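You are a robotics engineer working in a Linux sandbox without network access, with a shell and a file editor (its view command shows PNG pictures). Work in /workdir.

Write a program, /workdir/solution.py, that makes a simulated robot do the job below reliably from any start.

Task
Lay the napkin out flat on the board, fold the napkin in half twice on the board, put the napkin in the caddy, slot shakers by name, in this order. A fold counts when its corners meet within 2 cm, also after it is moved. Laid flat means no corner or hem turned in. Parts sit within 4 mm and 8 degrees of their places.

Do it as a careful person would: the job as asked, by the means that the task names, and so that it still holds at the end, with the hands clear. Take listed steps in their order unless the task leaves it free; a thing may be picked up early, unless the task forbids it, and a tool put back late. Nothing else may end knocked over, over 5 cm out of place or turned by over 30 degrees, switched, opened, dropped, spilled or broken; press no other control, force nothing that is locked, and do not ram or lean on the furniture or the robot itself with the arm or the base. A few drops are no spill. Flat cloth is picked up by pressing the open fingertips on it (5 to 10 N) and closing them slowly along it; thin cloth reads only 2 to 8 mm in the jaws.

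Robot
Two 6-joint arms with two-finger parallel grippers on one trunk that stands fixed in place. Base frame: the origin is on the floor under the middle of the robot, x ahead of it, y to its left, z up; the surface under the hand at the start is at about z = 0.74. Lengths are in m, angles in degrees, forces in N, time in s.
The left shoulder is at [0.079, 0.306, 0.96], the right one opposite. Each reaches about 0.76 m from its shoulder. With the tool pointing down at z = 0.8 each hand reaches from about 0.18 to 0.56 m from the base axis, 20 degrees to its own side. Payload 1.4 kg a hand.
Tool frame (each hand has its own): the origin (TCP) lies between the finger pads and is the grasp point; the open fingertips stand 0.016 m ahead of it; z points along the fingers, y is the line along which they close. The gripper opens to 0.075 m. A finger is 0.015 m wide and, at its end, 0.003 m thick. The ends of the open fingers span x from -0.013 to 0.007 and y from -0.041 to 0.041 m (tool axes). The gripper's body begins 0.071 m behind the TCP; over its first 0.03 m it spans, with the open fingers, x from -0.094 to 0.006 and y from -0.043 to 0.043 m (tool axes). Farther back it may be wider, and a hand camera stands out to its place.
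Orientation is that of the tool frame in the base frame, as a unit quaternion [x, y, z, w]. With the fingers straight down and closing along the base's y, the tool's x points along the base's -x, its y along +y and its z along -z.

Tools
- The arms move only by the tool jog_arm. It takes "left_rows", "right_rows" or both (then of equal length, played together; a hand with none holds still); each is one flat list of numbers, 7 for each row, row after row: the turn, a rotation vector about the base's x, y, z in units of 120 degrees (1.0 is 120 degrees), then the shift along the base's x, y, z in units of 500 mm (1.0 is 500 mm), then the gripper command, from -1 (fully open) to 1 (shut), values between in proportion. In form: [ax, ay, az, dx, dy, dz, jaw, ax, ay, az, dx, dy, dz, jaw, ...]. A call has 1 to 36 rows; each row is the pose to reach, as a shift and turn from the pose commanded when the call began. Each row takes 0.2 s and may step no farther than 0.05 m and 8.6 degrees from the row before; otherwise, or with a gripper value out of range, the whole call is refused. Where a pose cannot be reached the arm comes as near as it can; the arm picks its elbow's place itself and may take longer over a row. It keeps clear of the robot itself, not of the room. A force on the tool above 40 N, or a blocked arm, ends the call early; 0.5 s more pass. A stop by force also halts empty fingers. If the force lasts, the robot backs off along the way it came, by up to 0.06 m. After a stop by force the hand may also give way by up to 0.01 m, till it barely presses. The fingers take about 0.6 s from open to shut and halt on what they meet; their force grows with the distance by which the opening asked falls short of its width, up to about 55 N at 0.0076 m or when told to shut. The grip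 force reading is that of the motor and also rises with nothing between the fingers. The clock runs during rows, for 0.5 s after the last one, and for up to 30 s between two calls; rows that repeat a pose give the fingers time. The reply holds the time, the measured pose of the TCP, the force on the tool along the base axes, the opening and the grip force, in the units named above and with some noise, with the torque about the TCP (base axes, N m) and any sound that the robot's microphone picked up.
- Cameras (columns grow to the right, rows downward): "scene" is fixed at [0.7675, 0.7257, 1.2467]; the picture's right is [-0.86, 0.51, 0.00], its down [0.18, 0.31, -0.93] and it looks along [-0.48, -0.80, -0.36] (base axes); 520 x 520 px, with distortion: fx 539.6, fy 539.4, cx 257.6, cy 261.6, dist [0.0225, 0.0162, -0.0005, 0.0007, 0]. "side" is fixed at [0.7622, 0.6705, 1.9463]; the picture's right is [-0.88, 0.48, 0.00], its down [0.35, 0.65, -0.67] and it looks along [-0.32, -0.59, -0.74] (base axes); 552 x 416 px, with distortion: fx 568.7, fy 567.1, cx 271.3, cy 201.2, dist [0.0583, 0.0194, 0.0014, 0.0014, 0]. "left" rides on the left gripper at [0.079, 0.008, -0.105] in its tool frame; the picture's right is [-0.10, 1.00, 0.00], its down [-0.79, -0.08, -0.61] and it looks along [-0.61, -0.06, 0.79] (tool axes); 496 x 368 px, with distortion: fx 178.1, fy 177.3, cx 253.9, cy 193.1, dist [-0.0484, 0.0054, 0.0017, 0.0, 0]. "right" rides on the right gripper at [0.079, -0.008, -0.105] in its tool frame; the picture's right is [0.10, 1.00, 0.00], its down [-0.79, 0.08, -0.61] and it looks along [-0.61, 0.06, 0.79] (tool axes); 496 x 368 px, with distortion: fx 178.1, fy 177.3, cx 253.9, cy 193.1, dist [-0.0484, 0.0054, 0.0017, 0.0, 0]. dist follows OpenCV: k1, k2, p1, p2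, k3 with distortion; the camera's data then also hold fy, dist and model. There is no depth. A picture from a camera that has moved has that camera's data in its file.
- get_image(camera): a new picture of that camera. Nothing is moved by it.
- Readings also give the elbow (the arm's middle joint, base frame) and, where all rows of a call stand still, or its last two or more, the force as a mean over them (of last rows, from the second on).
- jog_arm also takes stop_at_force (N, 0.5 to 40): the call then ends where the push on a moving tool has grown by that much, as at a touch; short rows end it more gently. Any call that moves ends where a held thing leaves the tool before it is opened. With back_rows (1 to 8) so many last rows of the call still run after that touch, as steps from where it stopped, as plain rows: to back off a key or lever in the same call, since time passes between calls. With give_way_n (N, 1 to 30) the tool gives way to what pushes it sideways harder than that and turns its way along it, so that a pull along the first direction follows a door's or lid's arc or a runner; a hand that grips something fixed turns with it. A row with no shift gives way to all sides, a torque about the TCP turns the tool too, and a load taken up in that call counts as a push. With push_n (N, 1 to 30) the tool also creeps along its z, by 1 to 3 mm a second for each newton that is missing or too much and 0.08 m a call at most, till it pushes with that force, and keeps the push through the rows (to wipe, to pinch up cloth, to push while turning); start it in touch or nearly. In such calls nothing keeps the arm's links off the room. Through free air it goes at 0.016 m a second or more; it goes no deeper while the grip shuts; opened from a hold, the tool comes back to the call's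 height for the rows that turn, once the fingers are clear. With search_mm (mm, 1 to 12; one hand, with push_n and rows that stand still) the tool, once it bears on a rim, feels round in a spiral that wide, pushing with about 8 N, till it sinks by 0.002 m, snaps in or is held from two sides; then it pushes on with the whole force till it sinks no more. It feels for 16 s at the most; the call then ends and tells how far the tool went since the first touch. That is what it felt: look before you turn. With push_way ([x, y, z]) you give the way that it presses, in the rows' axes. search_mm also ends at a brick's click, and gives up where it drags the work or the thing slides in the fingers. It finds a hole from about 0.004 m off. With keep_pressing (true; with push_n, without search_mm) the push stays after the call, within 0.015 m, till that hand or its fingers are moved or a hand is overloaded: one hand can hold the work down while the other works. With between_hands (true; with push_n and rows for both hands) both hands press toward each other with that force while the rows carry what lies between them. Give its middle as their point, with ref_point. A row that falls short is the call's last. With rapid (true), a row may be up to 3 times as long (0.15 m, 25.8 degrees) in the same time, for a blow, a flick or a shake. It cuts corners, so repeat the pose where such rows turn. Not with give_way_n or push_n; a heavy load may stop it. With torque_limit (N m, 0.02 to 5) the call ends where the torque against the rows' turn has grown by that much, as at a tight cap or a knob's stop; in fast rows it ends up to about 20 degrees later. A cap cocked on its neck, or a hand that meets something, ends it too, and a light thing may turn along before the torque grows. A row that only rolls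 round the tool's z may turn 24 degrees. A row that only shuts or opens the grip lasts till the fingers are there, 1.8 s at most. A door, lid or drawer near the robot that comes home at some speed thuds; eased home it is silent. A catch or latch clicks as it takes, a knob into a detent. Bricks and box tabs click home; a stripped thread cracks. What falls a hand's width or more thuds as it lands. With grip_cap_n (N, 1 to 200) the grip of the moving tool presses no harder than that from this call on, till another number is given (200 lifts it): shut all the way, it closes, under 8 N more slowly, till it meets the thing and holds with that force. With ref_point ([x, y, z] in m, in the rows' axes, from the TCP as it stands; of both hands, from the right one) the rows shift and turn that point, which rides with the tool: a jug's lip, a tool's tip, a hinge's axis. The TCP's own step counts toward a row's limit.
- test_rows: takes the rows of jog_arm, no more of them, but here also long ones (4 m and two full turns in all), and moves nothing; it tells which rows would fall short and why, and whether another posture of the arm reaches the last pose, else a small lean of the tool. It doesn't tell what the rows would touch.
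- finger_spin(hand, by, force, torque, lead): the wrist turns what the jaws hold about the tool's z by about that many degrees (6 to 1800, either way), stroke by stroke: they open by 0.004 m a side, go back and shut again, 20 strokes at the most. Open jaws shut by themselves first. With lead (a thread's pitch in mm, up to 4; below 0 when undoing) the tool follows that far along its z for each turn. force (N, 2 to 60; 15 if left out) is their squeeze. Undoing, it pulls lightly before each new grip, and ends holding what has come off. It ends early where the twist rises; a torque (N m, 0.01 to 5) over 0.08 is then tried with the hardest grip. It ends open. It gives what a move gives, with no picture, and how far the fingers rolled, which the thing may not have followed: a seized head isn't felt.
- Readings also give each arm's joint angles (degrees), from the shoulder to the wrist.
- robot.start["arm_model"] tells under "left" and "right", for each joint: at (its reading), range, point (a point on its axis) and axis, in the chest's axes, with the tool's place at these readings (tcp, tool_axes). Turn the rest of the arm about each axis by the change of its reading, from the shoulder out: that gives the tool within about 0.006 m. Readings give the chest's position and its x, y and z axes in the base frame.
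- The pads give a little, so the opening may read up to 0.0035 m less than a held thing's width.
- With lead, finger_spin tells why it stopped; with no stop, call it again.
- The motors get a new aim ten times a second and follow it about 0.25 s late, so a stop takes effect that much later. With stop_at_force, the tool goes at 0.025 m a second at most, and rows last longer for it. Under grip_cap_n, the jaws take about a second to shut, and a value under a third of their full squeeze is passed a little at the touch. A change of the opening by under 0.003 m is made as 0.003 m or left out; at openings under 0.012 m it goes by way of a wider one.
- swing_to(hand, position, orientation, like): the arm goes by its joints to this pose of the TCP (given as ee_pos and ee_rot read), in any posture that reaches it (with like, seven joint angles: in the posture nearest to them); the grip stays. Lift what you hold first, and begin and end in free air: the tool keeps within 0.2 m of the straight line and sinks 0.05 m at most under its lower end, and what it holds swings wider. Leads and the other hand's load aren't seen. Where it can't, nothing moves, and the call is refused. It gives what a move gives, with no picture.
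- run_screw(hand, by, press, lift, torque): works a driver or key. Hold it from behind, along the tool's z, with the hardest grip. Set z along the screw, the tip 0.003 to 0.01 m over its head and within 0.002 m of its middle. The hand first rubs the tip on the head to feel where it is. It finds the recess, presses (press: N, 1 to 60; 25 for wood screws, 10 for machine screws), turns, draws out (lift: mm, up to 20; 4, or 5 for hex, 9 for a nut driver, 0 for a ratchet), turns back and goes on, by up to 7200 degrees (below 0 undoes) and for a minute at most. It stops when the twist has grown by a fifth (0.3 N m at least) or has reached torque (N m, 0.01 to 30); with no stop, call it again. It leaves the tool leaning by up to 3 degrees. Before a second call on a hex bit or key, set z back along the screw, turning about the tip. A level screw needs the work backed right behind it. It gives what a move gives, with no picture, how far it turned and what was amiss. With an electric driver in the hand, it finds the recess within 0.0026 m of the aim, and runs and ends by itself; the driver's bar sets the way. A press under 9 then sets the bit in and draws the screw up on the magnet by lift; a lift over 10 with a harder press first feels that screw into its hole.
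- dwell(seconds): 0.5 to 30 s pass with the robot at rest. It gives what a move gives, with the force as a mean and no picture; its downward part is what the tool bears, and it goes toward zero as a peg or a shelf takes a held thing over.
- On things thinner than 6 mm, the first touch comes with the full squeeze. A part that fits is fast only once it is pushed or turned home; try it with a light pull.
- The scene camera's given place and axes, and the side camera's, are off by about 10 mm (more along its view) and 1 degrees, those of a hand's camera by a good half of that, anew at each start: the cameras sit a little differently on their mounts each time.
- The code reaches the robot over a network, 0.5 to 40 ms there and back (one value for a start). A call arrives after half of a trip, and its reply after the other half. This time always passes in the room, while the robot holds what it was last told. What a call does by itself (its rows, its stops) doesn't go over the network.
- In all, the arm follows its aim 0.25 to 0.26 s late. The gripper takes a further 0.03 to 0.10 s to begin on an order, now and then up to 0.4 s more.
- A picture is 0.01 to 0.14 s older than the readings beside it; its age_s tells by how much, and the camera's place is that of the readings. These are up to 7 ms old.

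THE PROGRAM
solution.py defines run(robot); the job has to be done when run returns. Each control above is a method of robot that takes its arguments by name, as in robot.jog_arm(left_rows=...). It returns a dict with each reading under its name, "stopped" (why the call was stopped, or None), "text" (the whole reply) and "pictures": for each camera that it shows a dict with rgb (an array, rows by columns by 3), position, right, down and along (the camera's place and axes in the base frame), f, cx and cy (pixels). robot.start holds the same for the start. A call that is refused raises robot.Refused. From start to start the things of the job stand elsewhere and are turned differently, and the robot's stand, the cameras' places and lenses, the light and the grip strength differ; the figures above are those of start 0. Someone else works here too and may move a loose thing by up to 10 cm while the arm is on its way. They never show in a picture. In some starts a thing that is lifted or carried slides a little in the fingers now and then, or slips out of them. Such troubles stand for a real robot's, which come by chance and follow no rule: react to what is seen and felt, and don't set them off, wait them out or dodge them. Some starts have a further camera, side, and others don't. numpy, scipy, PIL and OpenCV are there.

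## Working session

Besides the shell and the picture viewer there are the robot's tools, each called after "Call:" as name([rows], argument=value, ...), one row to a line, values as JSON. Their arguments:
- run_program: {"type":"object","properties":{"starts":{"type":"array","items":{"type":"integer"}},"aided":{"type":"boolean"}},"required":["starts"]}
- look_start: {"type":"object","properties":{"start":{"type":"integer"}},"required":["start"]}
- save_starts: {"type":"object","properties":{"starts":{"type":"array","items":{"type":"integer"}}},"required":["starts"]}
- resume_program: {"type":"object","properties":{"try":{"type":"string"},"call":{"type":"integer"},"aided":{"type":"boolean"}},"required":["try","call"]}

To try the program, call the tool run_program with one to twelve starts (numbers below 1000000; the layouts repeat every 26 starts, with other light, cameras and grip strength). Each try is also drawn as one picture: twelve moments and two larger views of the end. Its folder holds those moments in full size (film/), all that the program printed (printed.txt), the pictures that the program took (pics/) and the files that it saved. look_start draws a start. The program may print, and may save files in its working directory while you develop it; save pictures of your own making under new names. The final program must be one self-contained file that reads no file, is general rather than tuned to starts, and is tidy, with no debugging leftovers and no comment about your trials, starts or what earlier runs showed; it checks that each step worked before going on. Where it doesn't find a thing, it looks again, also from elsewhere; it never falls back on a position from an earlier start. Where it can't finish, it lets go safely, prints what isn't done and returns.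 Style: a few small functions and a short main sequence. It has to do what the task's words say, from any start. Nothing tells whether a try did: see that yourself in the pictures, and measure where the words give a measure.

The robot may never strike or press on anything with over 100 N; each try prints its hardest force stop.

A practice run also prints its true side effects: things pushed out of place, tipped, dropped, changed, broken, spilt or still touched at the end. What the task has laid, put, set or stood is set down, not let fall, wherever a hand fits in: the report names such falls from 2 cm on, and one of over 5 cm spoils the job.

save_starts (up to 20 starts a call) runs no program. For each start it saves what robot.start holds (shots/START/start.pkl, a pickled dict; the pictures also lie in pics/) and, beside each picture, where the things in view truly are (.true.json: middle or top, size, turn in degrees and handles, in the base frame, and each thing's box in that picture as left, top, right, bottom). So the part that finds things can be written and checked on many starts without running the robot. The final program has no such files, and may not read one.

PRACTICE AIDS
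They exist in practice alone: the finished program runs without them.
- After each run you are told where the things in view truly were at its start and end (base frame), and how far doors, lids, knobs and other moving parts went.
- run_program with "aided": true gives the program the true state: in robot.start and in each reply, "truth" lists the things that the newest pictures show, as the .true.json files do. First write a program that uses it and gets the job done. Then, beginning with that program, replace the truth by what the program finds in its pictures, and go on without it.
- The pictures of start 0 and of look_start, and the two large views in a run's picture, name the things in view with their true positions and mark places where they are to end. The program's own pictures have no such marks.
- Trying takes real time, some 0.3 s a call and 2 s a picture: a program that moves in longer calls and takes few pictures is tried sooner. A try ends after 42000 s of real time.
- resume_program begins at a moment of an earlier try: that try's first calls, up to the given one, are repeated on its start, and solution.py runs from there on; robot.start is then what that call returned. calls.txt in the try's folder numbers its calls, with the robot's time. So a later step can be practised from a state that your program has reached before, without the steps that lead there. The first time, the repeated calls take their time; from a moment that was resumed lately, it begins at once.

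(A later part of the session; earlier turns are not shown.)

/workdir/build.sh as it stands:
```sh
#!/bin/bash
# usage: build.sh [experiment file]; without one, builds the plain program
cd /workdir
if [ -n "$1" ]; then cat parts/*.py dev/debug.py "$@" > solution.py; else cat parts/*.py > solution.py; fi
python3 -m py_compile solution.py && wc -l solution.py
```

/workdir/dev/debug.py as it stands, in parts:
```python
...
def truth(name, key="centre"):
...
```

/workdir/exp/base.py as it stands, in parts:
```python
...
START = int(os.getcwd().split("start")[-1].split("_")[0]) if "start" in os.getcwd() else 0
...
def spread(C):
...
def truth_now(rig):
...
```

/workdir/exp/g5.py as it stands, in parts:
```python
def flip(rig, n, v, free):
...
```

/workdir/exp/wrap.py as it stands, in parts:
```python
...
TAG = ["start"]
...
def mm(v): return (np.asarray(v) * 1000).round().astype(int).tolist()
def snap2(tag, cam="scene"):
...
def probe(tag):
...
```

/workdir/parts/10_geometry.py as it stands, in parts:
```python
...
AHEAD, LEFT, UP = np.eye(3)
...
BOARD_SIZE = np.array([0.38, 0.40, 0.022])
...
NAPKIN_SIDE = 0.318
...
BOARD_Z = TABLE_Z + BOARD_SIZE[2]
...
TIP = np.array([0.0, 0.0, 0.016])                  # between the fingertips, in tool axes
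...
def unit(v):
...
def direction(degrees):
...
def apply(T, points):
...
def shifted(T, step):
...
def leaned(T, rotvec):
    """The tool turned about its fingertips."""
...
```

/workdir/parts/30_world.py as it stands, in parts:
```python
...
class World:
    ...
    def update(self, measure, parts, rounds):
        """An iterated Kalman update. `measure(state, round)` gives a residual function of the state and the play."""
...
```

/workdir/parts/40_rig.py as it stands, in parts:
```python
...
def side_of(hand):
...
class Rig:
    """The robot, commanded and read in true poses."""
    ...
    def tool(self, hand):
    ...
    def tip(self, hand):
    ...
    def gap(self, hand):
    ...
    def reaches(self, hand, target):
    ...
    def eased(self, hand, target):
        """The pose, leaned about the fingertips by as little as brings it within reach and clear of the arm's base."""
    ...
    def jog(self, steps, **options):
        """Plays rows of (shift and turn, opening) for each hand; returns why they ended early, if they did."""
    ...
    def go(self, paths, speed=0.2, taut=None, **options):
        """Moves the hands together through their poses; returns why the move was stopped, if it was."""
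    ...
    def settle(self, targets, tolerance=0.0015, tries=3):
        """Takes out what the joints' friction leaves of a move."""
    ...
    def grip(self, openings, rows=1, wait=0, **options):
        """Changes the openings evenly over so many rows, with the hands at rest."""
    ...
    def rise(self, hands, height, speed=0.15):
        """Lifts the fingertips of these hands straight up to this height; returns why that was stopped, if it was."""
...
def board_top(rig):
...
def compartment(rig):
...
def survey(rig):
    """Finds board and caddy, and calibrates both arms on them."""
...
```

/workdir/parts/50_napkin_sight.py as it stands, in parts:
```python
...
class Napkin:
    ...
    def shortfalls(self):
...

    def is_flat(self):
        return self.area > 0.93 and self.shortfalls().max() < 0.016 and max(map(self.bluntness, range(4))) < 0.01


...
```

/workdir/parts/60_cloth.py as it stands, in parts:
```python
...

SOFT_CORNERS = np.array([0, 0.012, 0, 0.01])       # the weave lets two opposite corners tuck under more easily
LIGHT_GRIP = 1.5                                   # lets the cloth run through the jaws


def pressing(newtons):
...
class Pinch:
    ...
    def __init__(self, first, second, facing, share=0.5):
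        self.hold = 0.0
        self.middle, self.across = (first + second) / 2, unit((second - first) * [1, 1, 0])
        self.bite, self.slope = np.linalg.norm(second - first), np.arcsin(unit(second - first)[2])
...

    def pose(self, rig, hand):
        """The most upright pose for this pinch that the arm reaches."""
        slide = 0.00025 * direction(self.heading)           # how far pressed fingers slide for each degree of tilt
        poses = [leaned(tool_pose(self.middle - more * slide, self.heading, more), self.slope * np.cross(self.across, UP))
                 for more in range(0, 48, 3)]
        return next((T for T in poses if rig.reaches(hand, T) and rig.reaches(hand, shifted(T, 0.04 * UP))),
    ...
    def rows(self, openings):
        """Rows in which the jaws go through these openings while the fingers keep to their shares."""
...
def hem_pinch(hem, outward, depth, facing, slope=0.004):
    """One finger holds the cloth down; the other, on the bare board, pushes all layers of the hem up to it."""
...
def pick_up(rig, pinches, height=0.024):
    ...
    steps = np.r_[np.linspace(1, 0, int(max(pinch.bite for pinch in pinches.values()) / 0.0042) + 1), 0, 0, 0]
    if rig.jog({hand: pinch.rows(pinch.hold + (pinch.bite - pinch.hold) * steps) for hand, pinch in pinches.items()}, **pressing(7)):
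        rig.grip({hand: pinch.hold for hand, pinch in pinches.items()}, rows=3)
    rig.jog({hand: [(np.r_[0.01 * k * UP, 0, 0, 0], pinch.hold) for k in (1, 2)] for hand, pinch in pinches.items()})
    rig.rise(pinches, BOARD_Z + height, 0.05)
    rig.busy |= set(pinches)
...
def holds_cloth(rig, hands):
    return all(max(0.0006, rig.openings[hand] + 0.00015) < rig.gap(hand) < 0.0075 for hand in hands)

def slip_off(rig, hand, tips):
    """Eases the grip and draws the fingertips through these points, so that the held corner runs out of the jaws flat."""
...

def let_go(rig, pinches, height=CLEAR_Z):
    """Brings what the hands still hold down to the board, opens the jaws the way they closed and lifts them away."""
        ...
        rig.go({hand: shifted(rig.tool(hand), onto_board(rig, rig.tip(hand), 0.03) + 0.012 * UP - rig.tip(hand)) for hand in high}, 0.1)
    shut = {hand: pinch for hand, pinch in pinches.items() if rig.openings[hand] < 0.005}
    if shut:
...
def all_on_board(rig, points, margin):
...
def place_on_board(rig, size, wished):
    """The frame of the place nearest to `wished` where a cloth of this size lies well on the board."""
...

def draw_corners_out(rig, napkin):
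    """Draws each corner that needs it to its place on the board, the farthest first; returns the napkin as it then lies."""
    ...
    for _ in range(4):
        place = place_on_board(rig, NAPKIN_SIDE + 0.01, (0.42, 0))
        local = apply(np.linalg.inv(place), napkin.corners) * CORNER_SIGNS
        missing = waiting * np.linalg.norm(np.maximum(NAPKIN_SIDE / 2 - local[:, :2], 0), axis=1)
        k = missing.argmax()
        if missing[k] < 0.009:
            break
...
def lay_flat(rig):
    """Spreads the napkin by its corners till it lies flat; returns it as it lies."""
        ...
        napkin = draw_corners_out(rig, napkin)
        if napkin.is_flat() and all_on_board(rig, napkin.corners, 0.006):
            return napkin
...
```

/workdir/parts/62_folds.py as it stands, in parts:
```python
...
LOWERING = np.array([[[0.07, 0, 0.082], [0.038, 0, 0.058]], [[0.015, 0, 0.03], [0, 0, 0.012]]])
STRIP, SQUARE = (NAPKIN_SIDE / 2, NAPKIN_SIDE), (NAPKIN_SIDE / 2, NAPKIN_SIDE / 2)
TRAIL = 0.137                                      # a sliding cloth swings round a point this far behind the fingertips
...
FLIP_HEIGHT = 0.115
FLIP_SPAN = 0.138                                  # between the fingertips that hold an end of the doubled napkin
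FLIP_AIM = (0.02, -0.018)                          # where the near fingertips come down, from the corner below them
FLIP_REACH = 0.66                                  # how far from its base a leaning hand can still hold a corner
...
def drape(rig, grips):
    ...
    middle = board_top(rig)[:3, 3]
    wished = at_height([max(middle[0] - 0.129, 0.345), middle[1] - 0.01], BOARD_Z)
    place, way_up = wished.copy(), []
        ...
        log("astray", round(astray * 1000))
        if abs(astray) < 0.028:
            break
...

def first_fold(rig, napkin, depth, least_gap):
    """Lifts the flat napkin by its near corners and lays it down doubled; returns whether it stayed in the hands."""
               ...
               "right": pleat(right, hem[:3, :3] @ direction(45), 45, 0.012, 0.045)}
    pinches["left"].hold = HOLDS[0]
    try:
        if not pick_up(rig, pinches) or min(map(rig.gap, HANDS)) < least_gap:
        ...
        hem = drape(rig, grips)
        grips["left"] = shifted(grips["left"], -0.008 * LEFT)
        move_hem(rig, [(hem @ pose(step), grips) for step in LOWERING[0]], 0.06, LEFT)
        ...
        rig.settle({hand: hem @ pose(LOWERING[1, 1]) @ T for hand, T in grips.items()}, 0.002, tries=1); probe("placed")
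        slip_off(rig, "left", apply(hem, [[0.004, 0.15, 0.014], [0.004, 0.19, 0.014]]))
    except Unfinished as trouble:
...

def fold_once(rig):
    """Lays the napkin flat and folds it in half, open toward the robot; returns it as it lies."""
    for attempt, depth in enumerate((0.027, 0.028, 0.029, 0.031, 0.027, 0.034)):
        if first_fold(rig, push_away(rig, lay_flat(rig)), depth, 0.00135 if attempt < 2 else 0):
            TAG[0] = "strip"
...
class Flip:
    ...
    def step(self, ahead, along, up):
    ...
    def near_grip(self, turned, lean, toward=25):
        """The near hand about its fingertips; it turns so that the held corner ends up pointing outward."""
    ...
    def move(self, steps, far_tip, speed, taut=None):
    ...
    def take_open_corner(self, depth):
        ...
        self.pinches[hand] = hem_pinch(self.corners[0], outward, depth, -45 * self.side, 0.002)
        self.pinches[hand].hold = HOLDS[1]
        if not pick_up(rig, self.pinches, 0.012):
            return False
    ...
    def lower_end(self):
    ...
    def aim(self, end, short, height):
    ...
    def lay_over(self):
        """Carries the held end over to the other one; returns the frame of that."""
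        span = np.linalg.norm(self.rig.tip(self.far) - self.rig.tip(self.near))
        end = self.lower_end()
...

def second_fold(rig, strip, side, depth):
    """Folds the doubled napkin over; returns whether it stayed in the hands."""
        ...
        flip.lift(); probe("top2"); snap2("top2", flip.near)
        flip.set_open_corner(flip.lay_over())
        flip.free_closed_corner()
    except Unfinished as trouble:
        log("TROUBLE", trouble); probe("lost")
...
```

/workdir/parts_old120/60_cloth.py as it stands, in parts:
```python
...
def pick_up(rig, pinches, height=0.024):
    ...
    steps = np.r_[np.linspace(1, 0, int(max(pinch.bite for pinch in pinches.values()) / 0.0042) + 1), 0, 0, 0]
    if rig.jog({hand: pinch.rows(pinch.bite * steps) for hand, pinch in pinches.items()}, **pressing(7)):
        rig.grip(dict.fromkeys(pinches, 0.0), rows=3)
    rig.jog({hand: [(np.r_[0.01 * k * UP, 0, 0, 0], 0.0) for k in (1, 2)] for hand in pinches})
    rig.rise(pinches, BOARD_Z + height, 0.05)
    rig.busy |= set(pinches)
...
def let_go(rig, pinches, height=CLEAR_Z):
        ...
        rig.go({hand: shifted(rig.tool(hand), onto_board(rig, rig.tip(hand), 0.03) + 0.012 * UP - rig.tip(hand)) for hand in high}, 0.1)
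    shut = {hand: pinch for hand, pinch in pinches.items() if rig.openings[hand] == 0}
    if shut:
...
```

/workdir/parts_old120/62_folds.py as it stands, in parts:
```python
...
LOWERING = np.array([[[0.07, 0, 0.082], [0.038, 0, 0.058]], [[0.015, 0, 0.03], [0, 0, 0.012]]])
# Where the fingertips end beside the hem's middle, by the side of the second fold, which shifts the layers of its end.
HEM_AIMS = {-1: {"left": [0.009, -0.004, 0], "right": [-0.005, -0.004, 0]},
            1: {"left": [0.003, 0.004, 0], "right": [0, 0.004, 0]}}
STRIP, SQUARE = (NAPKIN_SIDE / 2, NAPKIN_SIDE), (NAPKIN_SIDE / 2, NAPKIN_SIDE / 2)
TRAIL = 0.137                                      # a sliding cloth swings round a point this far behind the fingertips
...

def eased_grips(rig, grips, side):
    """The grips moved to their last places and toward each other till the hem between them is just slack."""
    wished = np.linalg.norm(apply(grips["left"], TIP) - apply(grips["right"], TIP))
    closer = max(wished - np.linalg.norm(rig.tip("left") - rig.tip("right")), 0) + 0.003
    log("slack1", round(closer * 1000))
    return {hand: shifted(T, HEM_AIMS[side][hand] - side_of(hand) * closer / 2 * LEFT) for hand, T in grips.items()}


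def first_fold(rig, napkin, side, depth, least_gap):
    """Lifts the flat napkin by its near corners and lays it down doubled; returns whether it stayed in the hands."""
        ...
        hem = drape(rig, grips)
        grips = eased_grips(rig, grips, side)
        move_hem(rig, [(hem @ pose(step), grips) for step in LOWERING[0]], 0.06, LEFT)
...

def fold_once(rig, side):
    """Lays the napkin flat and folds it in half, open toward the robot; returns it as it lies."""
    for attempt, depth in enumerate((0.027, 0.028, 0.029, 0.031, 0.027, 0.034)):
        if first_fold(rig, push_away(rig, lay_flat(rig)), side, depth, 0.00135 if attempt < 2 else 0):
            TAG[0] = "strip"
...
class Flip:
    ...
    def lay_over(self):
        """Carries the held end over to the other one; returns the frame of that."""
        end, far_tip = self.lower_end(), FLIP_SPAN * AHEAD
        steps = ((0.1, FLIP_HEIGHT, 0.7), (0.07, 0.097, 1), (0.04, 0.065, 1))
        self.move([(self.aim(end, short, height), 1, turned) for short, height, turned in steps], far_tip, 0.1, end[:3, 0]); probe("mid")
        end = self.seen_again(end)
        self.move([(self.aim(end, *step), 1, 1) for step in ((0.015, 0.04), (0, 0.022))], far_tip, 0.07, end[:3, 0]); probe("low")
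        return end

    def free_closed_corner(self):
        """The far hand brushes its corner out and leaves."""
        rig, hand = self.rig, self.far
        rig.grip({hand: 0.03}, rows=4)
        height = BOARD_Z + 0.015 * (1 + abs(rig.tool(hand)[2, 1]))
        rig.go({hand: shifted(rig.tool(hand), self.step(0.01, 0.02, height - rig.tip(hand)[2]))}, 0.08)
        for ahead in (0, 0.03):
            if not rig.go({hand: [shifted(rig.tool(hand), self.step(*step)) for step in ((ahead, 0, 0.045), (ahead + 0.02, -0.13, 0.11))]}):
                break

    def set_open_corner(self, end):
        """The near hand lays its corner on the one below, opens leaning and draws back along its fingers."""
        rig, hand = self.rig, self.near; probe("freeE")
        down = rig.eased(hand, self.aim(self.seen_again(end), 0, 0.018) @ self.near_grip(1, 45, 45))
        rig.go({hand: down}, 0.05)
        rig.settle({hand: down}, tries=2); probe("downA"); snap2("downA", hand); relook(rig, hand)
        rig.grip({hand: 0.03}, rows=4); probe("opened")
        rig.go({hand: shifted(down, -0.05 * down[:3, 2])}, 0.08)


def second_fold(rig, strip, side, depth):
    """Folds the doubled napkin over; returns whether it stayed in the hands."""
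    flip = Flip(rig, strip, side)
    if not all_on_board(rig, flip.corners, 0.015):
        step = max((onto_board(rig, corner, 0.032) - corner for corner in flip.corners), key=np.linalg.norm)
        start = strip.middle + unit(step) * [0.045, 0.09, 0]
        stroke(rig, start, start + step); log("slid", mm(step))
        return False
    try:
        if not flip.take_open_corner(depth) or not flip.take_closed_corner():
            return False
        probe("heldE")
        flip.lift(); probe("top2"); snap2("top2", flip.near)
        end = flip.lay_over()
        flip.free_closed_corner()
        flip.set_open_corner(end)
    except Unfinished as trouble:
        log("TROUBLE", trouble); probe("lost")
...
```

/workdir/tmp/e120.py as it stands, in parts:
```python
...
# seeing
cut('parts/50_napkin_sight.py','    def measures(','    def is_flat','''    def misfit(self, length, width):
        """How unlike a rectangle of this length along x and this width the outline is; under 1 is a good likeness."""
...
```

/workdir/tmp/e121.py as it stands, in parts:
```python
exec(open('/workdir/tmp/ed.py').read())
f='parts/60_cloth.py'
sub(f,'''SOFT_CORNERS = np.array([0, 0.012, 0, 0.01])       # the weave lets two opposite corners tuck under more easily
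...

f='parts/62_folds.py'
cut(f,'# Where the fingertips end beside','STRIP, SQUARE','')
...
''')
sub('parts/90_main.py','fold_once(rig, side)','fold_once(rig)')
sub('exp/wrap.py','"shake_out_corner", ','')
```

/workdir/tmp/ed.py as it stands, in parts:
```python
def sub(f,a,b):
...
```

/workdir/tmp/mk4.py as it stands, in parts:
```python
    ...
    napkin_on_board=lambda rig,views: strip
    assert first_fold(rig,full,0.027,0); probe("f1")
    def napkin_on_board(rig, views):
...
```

```bash
cd /workdir; cp -r parts parts_old121; cat tmp/ed.py; cat > tmp/e1.py <<'E'
exec(open('/workdir/tmp/ed.py').read())
f='60_cloth.py'
sub(f,'''np.array([0, 0.012, 0, 0.01])       # the weave lets two opposite corners tuck under more easily
LIGHT_GRIP = 1.5                                   # lets the cloth run through the jaws
''','''np.array([0, 0.02, 0, 0.012])       # the weave lets two opposite corners tuck under more easily
''')
sub(f,'''        self.hold = 0.0
''','')
sub(f,'''        """The most upright pose for this pinch that the arm reaches."""
        slide = 0.00025 * direction(self.heading)           # how far pressed fingers slide for each degree of tilt
''','''        """The most upright pose for this pinch that the arm reaches and that keeps the fingers' broad roots above the shakers."""
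        slide = 0.00025 * direction(self.heading)           # how far pressed fingers slide for each degree of tilt
        roots = self.middle + 0.09 * direction(self.heading)
        least = 9 if roots[1] > board_top(rig)[1, 3] + BOARD_SIZE[1] / 2 else 0
''')
sub(f,'for more in range(0, 48, 3)]','for more in range(least, 48, 3)]')
cut(f,'    if rig.jog({hand: pinch.rows(pinch.hold','    rig.rise(pinches, BOARD_Z + height','''    if rig.jog({hand: pinch.rows(pinch.bite * steps) for hand, pinch in pinches.items()}, **pressing(7)):
        rig.grip(dict.fromkeys(pinches, 0.0), rows=3)
    rig.jog({hand: [(np.r_[0.01 * k * UP, 0, 0, 0], 0.0) for k in (1, 2)] for hand in pinches})
''')
cut(f,'    return all(max(0.0006','def let_go','''    return all(0.0006 < rig.gap(hand) < 0.0075 for hand in hands)


def smooth_down(rig, pinches):
    """Presses the held cloth on what lies below and opens the jaws the way they closed, which smooths it out."""
    rig.grip(dict.fromkeys(pinches, 0.0), rows=8, **pressing(4)); probe("pinned")
    rig.jog({hand: pinch.rows(np.r_[0, np.linspace(0.013, pinch.bite, 8), pinch.bite]) for hand, pinch in pinches.items()}, **pressing(4)); probe("smoothed")


''')
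sub(f,'if rig.openings[hand] < 0.005}','if rig.openings[hand] == 0}')
sub(f,'''        place = place_on_board(rig, NAPKIN_SIDE + 0.01, (0.42, 0))
''','''        place = place_on_board(rig, NAPKIN_SIDE + 0.01, (0.42, board_top(rig)[1, 3] - 0.005))
''')
sub(f,'        if missing[k] < 0.009:','        if missing[k] < (0.03 if lies_flat(rig, napkin, 0.016) else 0.009):')
sub(f,'''def draw_corners_out(''','''def lies_flat(rig, napkin, play):
    return napkin.is_flat(play) and all_on_board(rig, napkin.corners, 0.006)


def draw_corners_out(''')
sub(f,'        if napkin.is_flat() and all_on_board(rig, napkin.corners, 0.006):','        if lies_flat(rig, napkin, 0.022):')
f='50_napkin_sight.py'
sub(f,'''    def is_flat(self):
        return self.area > 0.93 and self.shortfalls().max() < 0.016''','''    def is_flat(self, play):
        """Whether no corner or hem is turned in; waves may shorten a side by `play`."""
        return self.area > 0.93 and self.shortfalls().max() < play''')
f='62_folds.py'
sub(f,'''STRIP, SQUARE =''','''# Where the fingertips end beside the hem's middle, by the side of the second fold, which shifts the layers of its end.
HEM_AIMS = {-1: {"left": [0.009, -0.002, 0], "right": [-0.003, -0.002, 0]},
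            1: {"left": [0.002, 0.002, 0], "right": [0.006, 0.002, 0]}}
STRIP, SQUARE =''')
sub(f,'FLIP_AIM = (0.02, -0.018)  ','FLIP_AIM = (0.011, -0.012) ')
sub(f,'middle[1] - 0.01], BOARD_Z)','middle[1] + (0.012 if middle[1] < -0.15 else -0.008)], BOARD_Z)')
sub(f,'if abs(astray) < 0.028:','if abs(astray) < 0.025:')
sub(f,'''def first_fold(rig, napkin, depth, least_gap):''','''def eased_grips(rig, grips, side):
    """The grips moved to their last places, and toward each other till the hem between them is no longer stretched."""
    wished = np.linalg.norm(apply(grips["left"], TIP) - apply(grips["right"], TIP))
    closer = max(wished - np.linalg.norm(rig.tip("left") - rig.tip("right")), 0); log("slack1", round(closer * 1000))
    grips["left"] = leaned(grips["left"], np.radians(PIN_LEAN[0]) * np.cross(direction(135), UP))
    return {hand: shifted(T, HEM_AIMS[side][hand] - side_of(hand) * closer / 2 * LEFT) for hand, T in grips.items()}


def first_fold(rig, napkin, side, depth, least_gap):''')
sub(f,'''    pinches["left"].hold = HOLDS[0]
''','')
sub(f,'grips["left"] = shifted(grips["left"], -0.008 * LEFT)','grips = eased_grips(rig, grips, side)')
sub(f,'''        slip_off(rig, "left", apply(hem, [[0.004, 0.15, 0.014], [0.004, 0.19, 0.014]]))''','''        smooth_down(rig, pinches)''')
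sub(f,'def fold_once(rig):','def fold_once(rig, side):')
sub(f,'lay_flat(rig)), depth,','lay_flat(rig)), side, depth,')
sub(f,'''        self.pinches[hand].hold = HOLDS[1]
''','')
cut(f,'        span = np.linalg.norm(self.rig.tip(self.far)','def second_fold','''        end, far_tip = self.lower_end(), FLIP_SPAN * AHEAD
        steps = ((0.1, FLIP_HEIGHT, 0.7), (0.07, 0.097, 1), (0.04, 0.065, 1))
        self.move([(self.aim(end, short, height), 1, turned) for short, height, turned in steps], far_tip, 0.1, end[:3, 0]); probe("mid")
        end = self.seen_again(end)
        self.move([(self.aim(end, *step), 1, 1) for step in ((0.015, 0.04), (0, 0.022))], far_tip, 0.07, end[:3, 0]); probe("low")
        return end

    def free_closed_corner(self):
        """The far hand brushes its corner out and leaves."""
        rig, hand = self.rig, self.far
        rig.grip({hand: 0.03}, rows=4)
        height = BOARD_Z + 0.015 * (1 + abs(rig.tool(hand)[2, 1]))
        rig.go({hand: shifted(rig.tool(hand), self.step(0.01, 0.02, height - rig.tip(hand)[2]))}, 0.08)
        for ahead in (0, 0.03):
            if not rig.go({hand: [shifted(rig.tool(hand), self.step(*step)) for step in ((ahead, 0, 0.045), (ahead + 0.02, -0.13, 0.11))]}):
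                break

    def set_open_corner(self, end):
        """The near hand lays its corner on the one below, opens leaning and draws back along its fingers."""
        rig, hand = self.rig, self.near; probe("freeE")
        if PIN_LEAN[1] is not None: return self.pin_open_corner(end)
        down = rig.eased(hand, self.aim(self.seen_again(end), 0, 0.018) @ self.near_grip(1, 45, 45))
        rig.go({hand: down}, 0.05)
        rig.settle({hand: down}, tries=2); probe("downA"); snap2("downA", hand)
        rig.grip({hand: 0.03}, rows=4); probe("opened")
        rig.go({hand: shifted(down, -0.05 * down[:3, 2])}, 0.08)

    def pin_open_corner(self, end):
        """The near hand pins its corner on the one below and smooths it out."""
        rig, hand, end = self.rig, self.near, self.seen_again(end)
        outward = end[:3, :3] @ unit(self.step(-1, 1, 0))
        pinch = hem_pinch(end[:3, 3], outward, 0.027, 45 * self.side, -0.039 * np.radians(PIN_LEAN[1]))
        T = pinch.pose(rig, hand); spot = apply(end, self.step(0.017, -0.015, 0.016))
        down = rig.eased(hand, shifted(T, spot - apply(T, TIP)))
        rig.go({hand: down}, 0.05)
        rig.settle({hand: down}, tries=2); probe("downA"); snap2("downA", hand)
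        smooth_down(rig, {hand: pinch})


''')
sub(f,'''        flip.set_open_corner(flip.lay_over())
        flip.free_closed_corner()
''','''        end = flip.lay_over()
        flip.free_closed_corner()
        flip.set_open_corner(end)
''')
sub('90_main.py','fold_once(rig)','fold_once(rig, side)')
E
python3 tmp/e1.py; cat > exp/r7.py <<'E'
def clock(): log("clock", time.strftime("%H:%M:%S"), round(time.process_time()))
VARIANTS = [dict(PIN_LEAN=(0, None)), dict(PIN_LEAN=(5, 5)), dict(PIN_LEAN=(0, 0)), dict(PIN_LEAN=(5, None))]
def experiment(robot):
    V = VARIANTS[ORDER.index(START) % 4]; log("V", V); globals().update(V)
    CAP[0] = 380; WALL[0] = time.time() + 55 * 60; clock()
    rig = Rig(robot); survey(rig); RIG[:] = [rig]
    side = 1 if board_top(rig)[1, 3] > 0.055 else -1; log("side", side)
    n = fold_once(rig, side); clock(); CAP[0] = 520
    try: n = fold_again(rig, n, side)
    finally: clock()
    if spread(truth("napkin", "own_corners")) > 70: return
    TAG[0] = "carry"; put_in_caddy(rig, n, side)
    log("in caddy", mm(apply(np.linalg.inv(compartment(rig)), truth_now(rig)))); clock()
ORDER = [3276 + L for L in (0, 1, 2, 3, 6, 7, 11, 9, 14, 19, 13, 22)]
E
sed -i 's/^HOLDS=.*/PIN_LEAN=(5,5)/; s/first_fold(rig,full,0.027,0)/first_fold(rig,full,1 if B[1]>0.055 else -1,0.027,0)/' tmp/mk4.py; ./build.sh exp/base.py exp/wrap.py exp/r7.py; head -5 tmp/mock.py; python3 tmp/mk4.py 0,1,2,5,9,13,23 | cut -c1-900
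```

```text
def sub(f,a,b):
    f='/workdir/'+f; s=open(f).read(); assert s.count(a)==1,(f,a,s.count(a)); open(f,'w').write(s.replace(a,b))
def cut(f,a,b,new):
    f='/workdir/'+f; s=open(f).read(); i=s.index(a); j=s.index(b,i) if b else len(s); open(f,'w').write(s[:i]+new+s[j:])
2068 solution.py
"""Ideal kinematic stand-in for the robot: catches errors and tells leans and misses."""
import glob, pickle, json, sys, os, time
for f in sorted(glob.glob('/workdir/parts/*.py')): exec(open(f).read())
np.set_printoptions(suppress=True, linewidth=200, precision=3)
def log(*a): VERB and print("   ", *a)Traceback (most recent call last):
  File "/workdir/tmp/e1.py", line 3, in <module>
    sub(f,'''np.array([0, 0.012, 0, 0.01])       # the weave lets two opposite corners tuck under more easily
    ~~~^^^^^^^^^^^^^^^^^^^^^^^^^^^^^^^^^^^^^^^^^^^^^^^^^^^^^^^^^^^^^^^^^^^^^^^^^^^^^^^^^^^^^^^^^^^^^^^^^^^^^^
    LIGHT_GRIP = 1.5                                   # lets the cloth run through the jaws
    ^^^^^^^^^^^^^^^^^^^^^^^^^^^^^^^^^^^^^^^^^^^^^^^^^^^^^^^^^^^^^^^^^^^^^^^^^^^^^^^^^^^^^^^^
    ''','''np.array([0, 0.02, 0, 0.012])       # the weave lets two opposite corners tuck under more easily
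    ^^^^^^^^^^^^^^^^^^^^^^^^^^^^^^^^^^^^^^^^^^^^^^^^^^^^^^^^^^^^^^^^^^^^^^^^^^^^^^^^^^^^^^^^^^^^^^^^^^^^^^^
    ''')
    ^^^^
  File "<string>", line 2, in sub
FileNotFoundError: [Errno 2] No such file or directory: '/workdir/60_cloth.py'
Traceback (most recent call last):
  File "/workdir/tmp/mk4.py", line 22, in <module>
    assert first_fold(rig,full,1 if B[1]>0.055 else -1,0.027,0); probe("f1")
           ~~~~~~~~~~^^^^^^^^^^^^^^^^^^^^^^^^^^^^^^^^^^^^^^^^^^
TypeError: first_fold() takes 4 positional arguments but 5 were given
```

```bash
cd /workdir; sed -i "s#f='/workdir/'+f;#f='/workdir/'+(f if '/' in f else 'parts/'+f);#" tmp/ed.py; python3 tmp/e1.py && ./build.sh exp/base.py exp/wrap.py exp/r7.py; python3 tmp/mk4.py 0,1,2,5,9,13,23 | cut -c1-900
```

```text
2097 solution.py
0 [ 0.41  -0.222] 122s 34s [292,-31,762] un[l0 r0] [229,-99,762] un[l0 r0] [536,-413,762] un[l0 r3] [591,-345,762] un[l0 r15] placed[l10 r0] pinned[l10 r0] smoothed[l10 r0] f1[l8 r0] heldA[l0 r9] heldE[l21 r32] top2[l18 r32] mid[l27 r32] low[l33 r32] freeE[l39 r32] downA[l39 r5] pinned[l39 r5] smoothed[l39 r5] end[l39 r5] heldC[l0 r2] carried[l0 r2] end[l0 r2]
1 [ 0.502 -0.015] 123s 35s [379,176,762] un[l0 r0] [321,108,762] un[l0 r0] [625,-206,762] un[l0 r27] [683,-138,762] un[l0 r21] placed[l10 r0] pinned[l10 r0] smoothed[l10 r0] f1[l10 r0] heldA[l0 r15] heldE[l7 r32] top2[l18 r32] mid[l21 r32] low[l24 r32] freeE[l30 r32] downA[l30 r5] pinned[l30 r5] smoothed[l30 r5] end[l30 r5] heldC[l0 r2] carried[l0 r2] end[l0 r2]
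2 [0.515 0.082] 123s 21s [392,273,762] un[l0 r0] [334,205,762] un[l0 r0] [638,-109,762] un[l33 r0] [696,-41,762] un[l0 r24] placed[l10 r0] pinned[l10 r0] smoothed[l10 r0] f1[l10 r0] heldA[l9 r0] heldE[l32 r12] top2[l32 r24] mid[l32 r30] low[l32 r33] freeE[l32 r39] downA[l5 r39] pinned[l5 r39] smoothed[l5 r39] end[l5 r39] heldC[l0 r21] carried[l0 r21] end[l0 r21]
5 [0.359 0.344] 123s 30s [292,535,762] un[l0 r0] [178,467,762] un[l0 r0] [536,153,762] un[l3 r0] [540,221,762] un[l3 r0] placed[l10 r24] pinned[l10 r24] smoothed[l10 r24] f1[l10 r30] heldA[l3 r0] heldE[l32 r39] top2[l32 r30] mid[l32 r42] low[l32 r48] freeE[l32 r57] downA[l5 r57] pinned[l5 r57] smoothed[l5 r57] end[l5 r57] heldC[l2 r0] carried[l2 r0] end[l2 r0]
9 [0.441 0.137] 120s 21s [318,328,762] un[l0 r0] [260,260,762] un[l3 r0] [564,-54,762] un[l21 r0] [622,14,762] un[l21 r0] placed[l10 r0] pinned[l10 r0] smoothed[l10 r0] f1[l10 r0] heldA[l3 r0] heldE[l32 r9] top2[l32 r21] mid[l32 r27] low[l32 r33] freeE[l32 r39] downA[l5 r39] pinned[l5 r39] smoothed[l5 r39] end[l5 r39] heldC[l0 r18] carried[l0 r18] end[l0 r18]
13 [ 0.44 -0.26] 123s 58s [317,-69,762] un[l0 r0] [259,-137,762] un[l0 r0] [563,-451,762] un[l0 r9] [621,-383,762] un[l0 r21] placed[l9 r0] pinned[l9 r0] smoothed[l9 r0] f1[l9 r0] heldA[l0 r9] heldE[l27 r32] top2[l18 r32] mid[l27 r32] low[l33 r32] freeE[l39 r32] downA[l39 r5] pinned[l39 r5] smoothed[l39 r5] end[l39 r5] heldC[l0 r2] carried[l0 r8] end[l0 r14]
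23 [ 0.346 -0.262] 121s 54s [292,-71,762] un[l0 r0] [165,-139,762] un[l0 r0] [527,-453,762] un[l0 r3] [527,-385,762] un[l0 r0] placed[l9 r0] pinned[l9 r0] smoothed[l9 r0] f1[l9 r0] heldA[l0 r9] heldE[l27 r32] top2[l18 r32] mid[l27 r32] low[l33 r32] freeE[l39 r32] downA[l39 r5] pinned[l39 r5] smoothed[l39 r5] end[l39 r5] heldC[l0 r2] carried[l0 r2] end[l0 r2]
```

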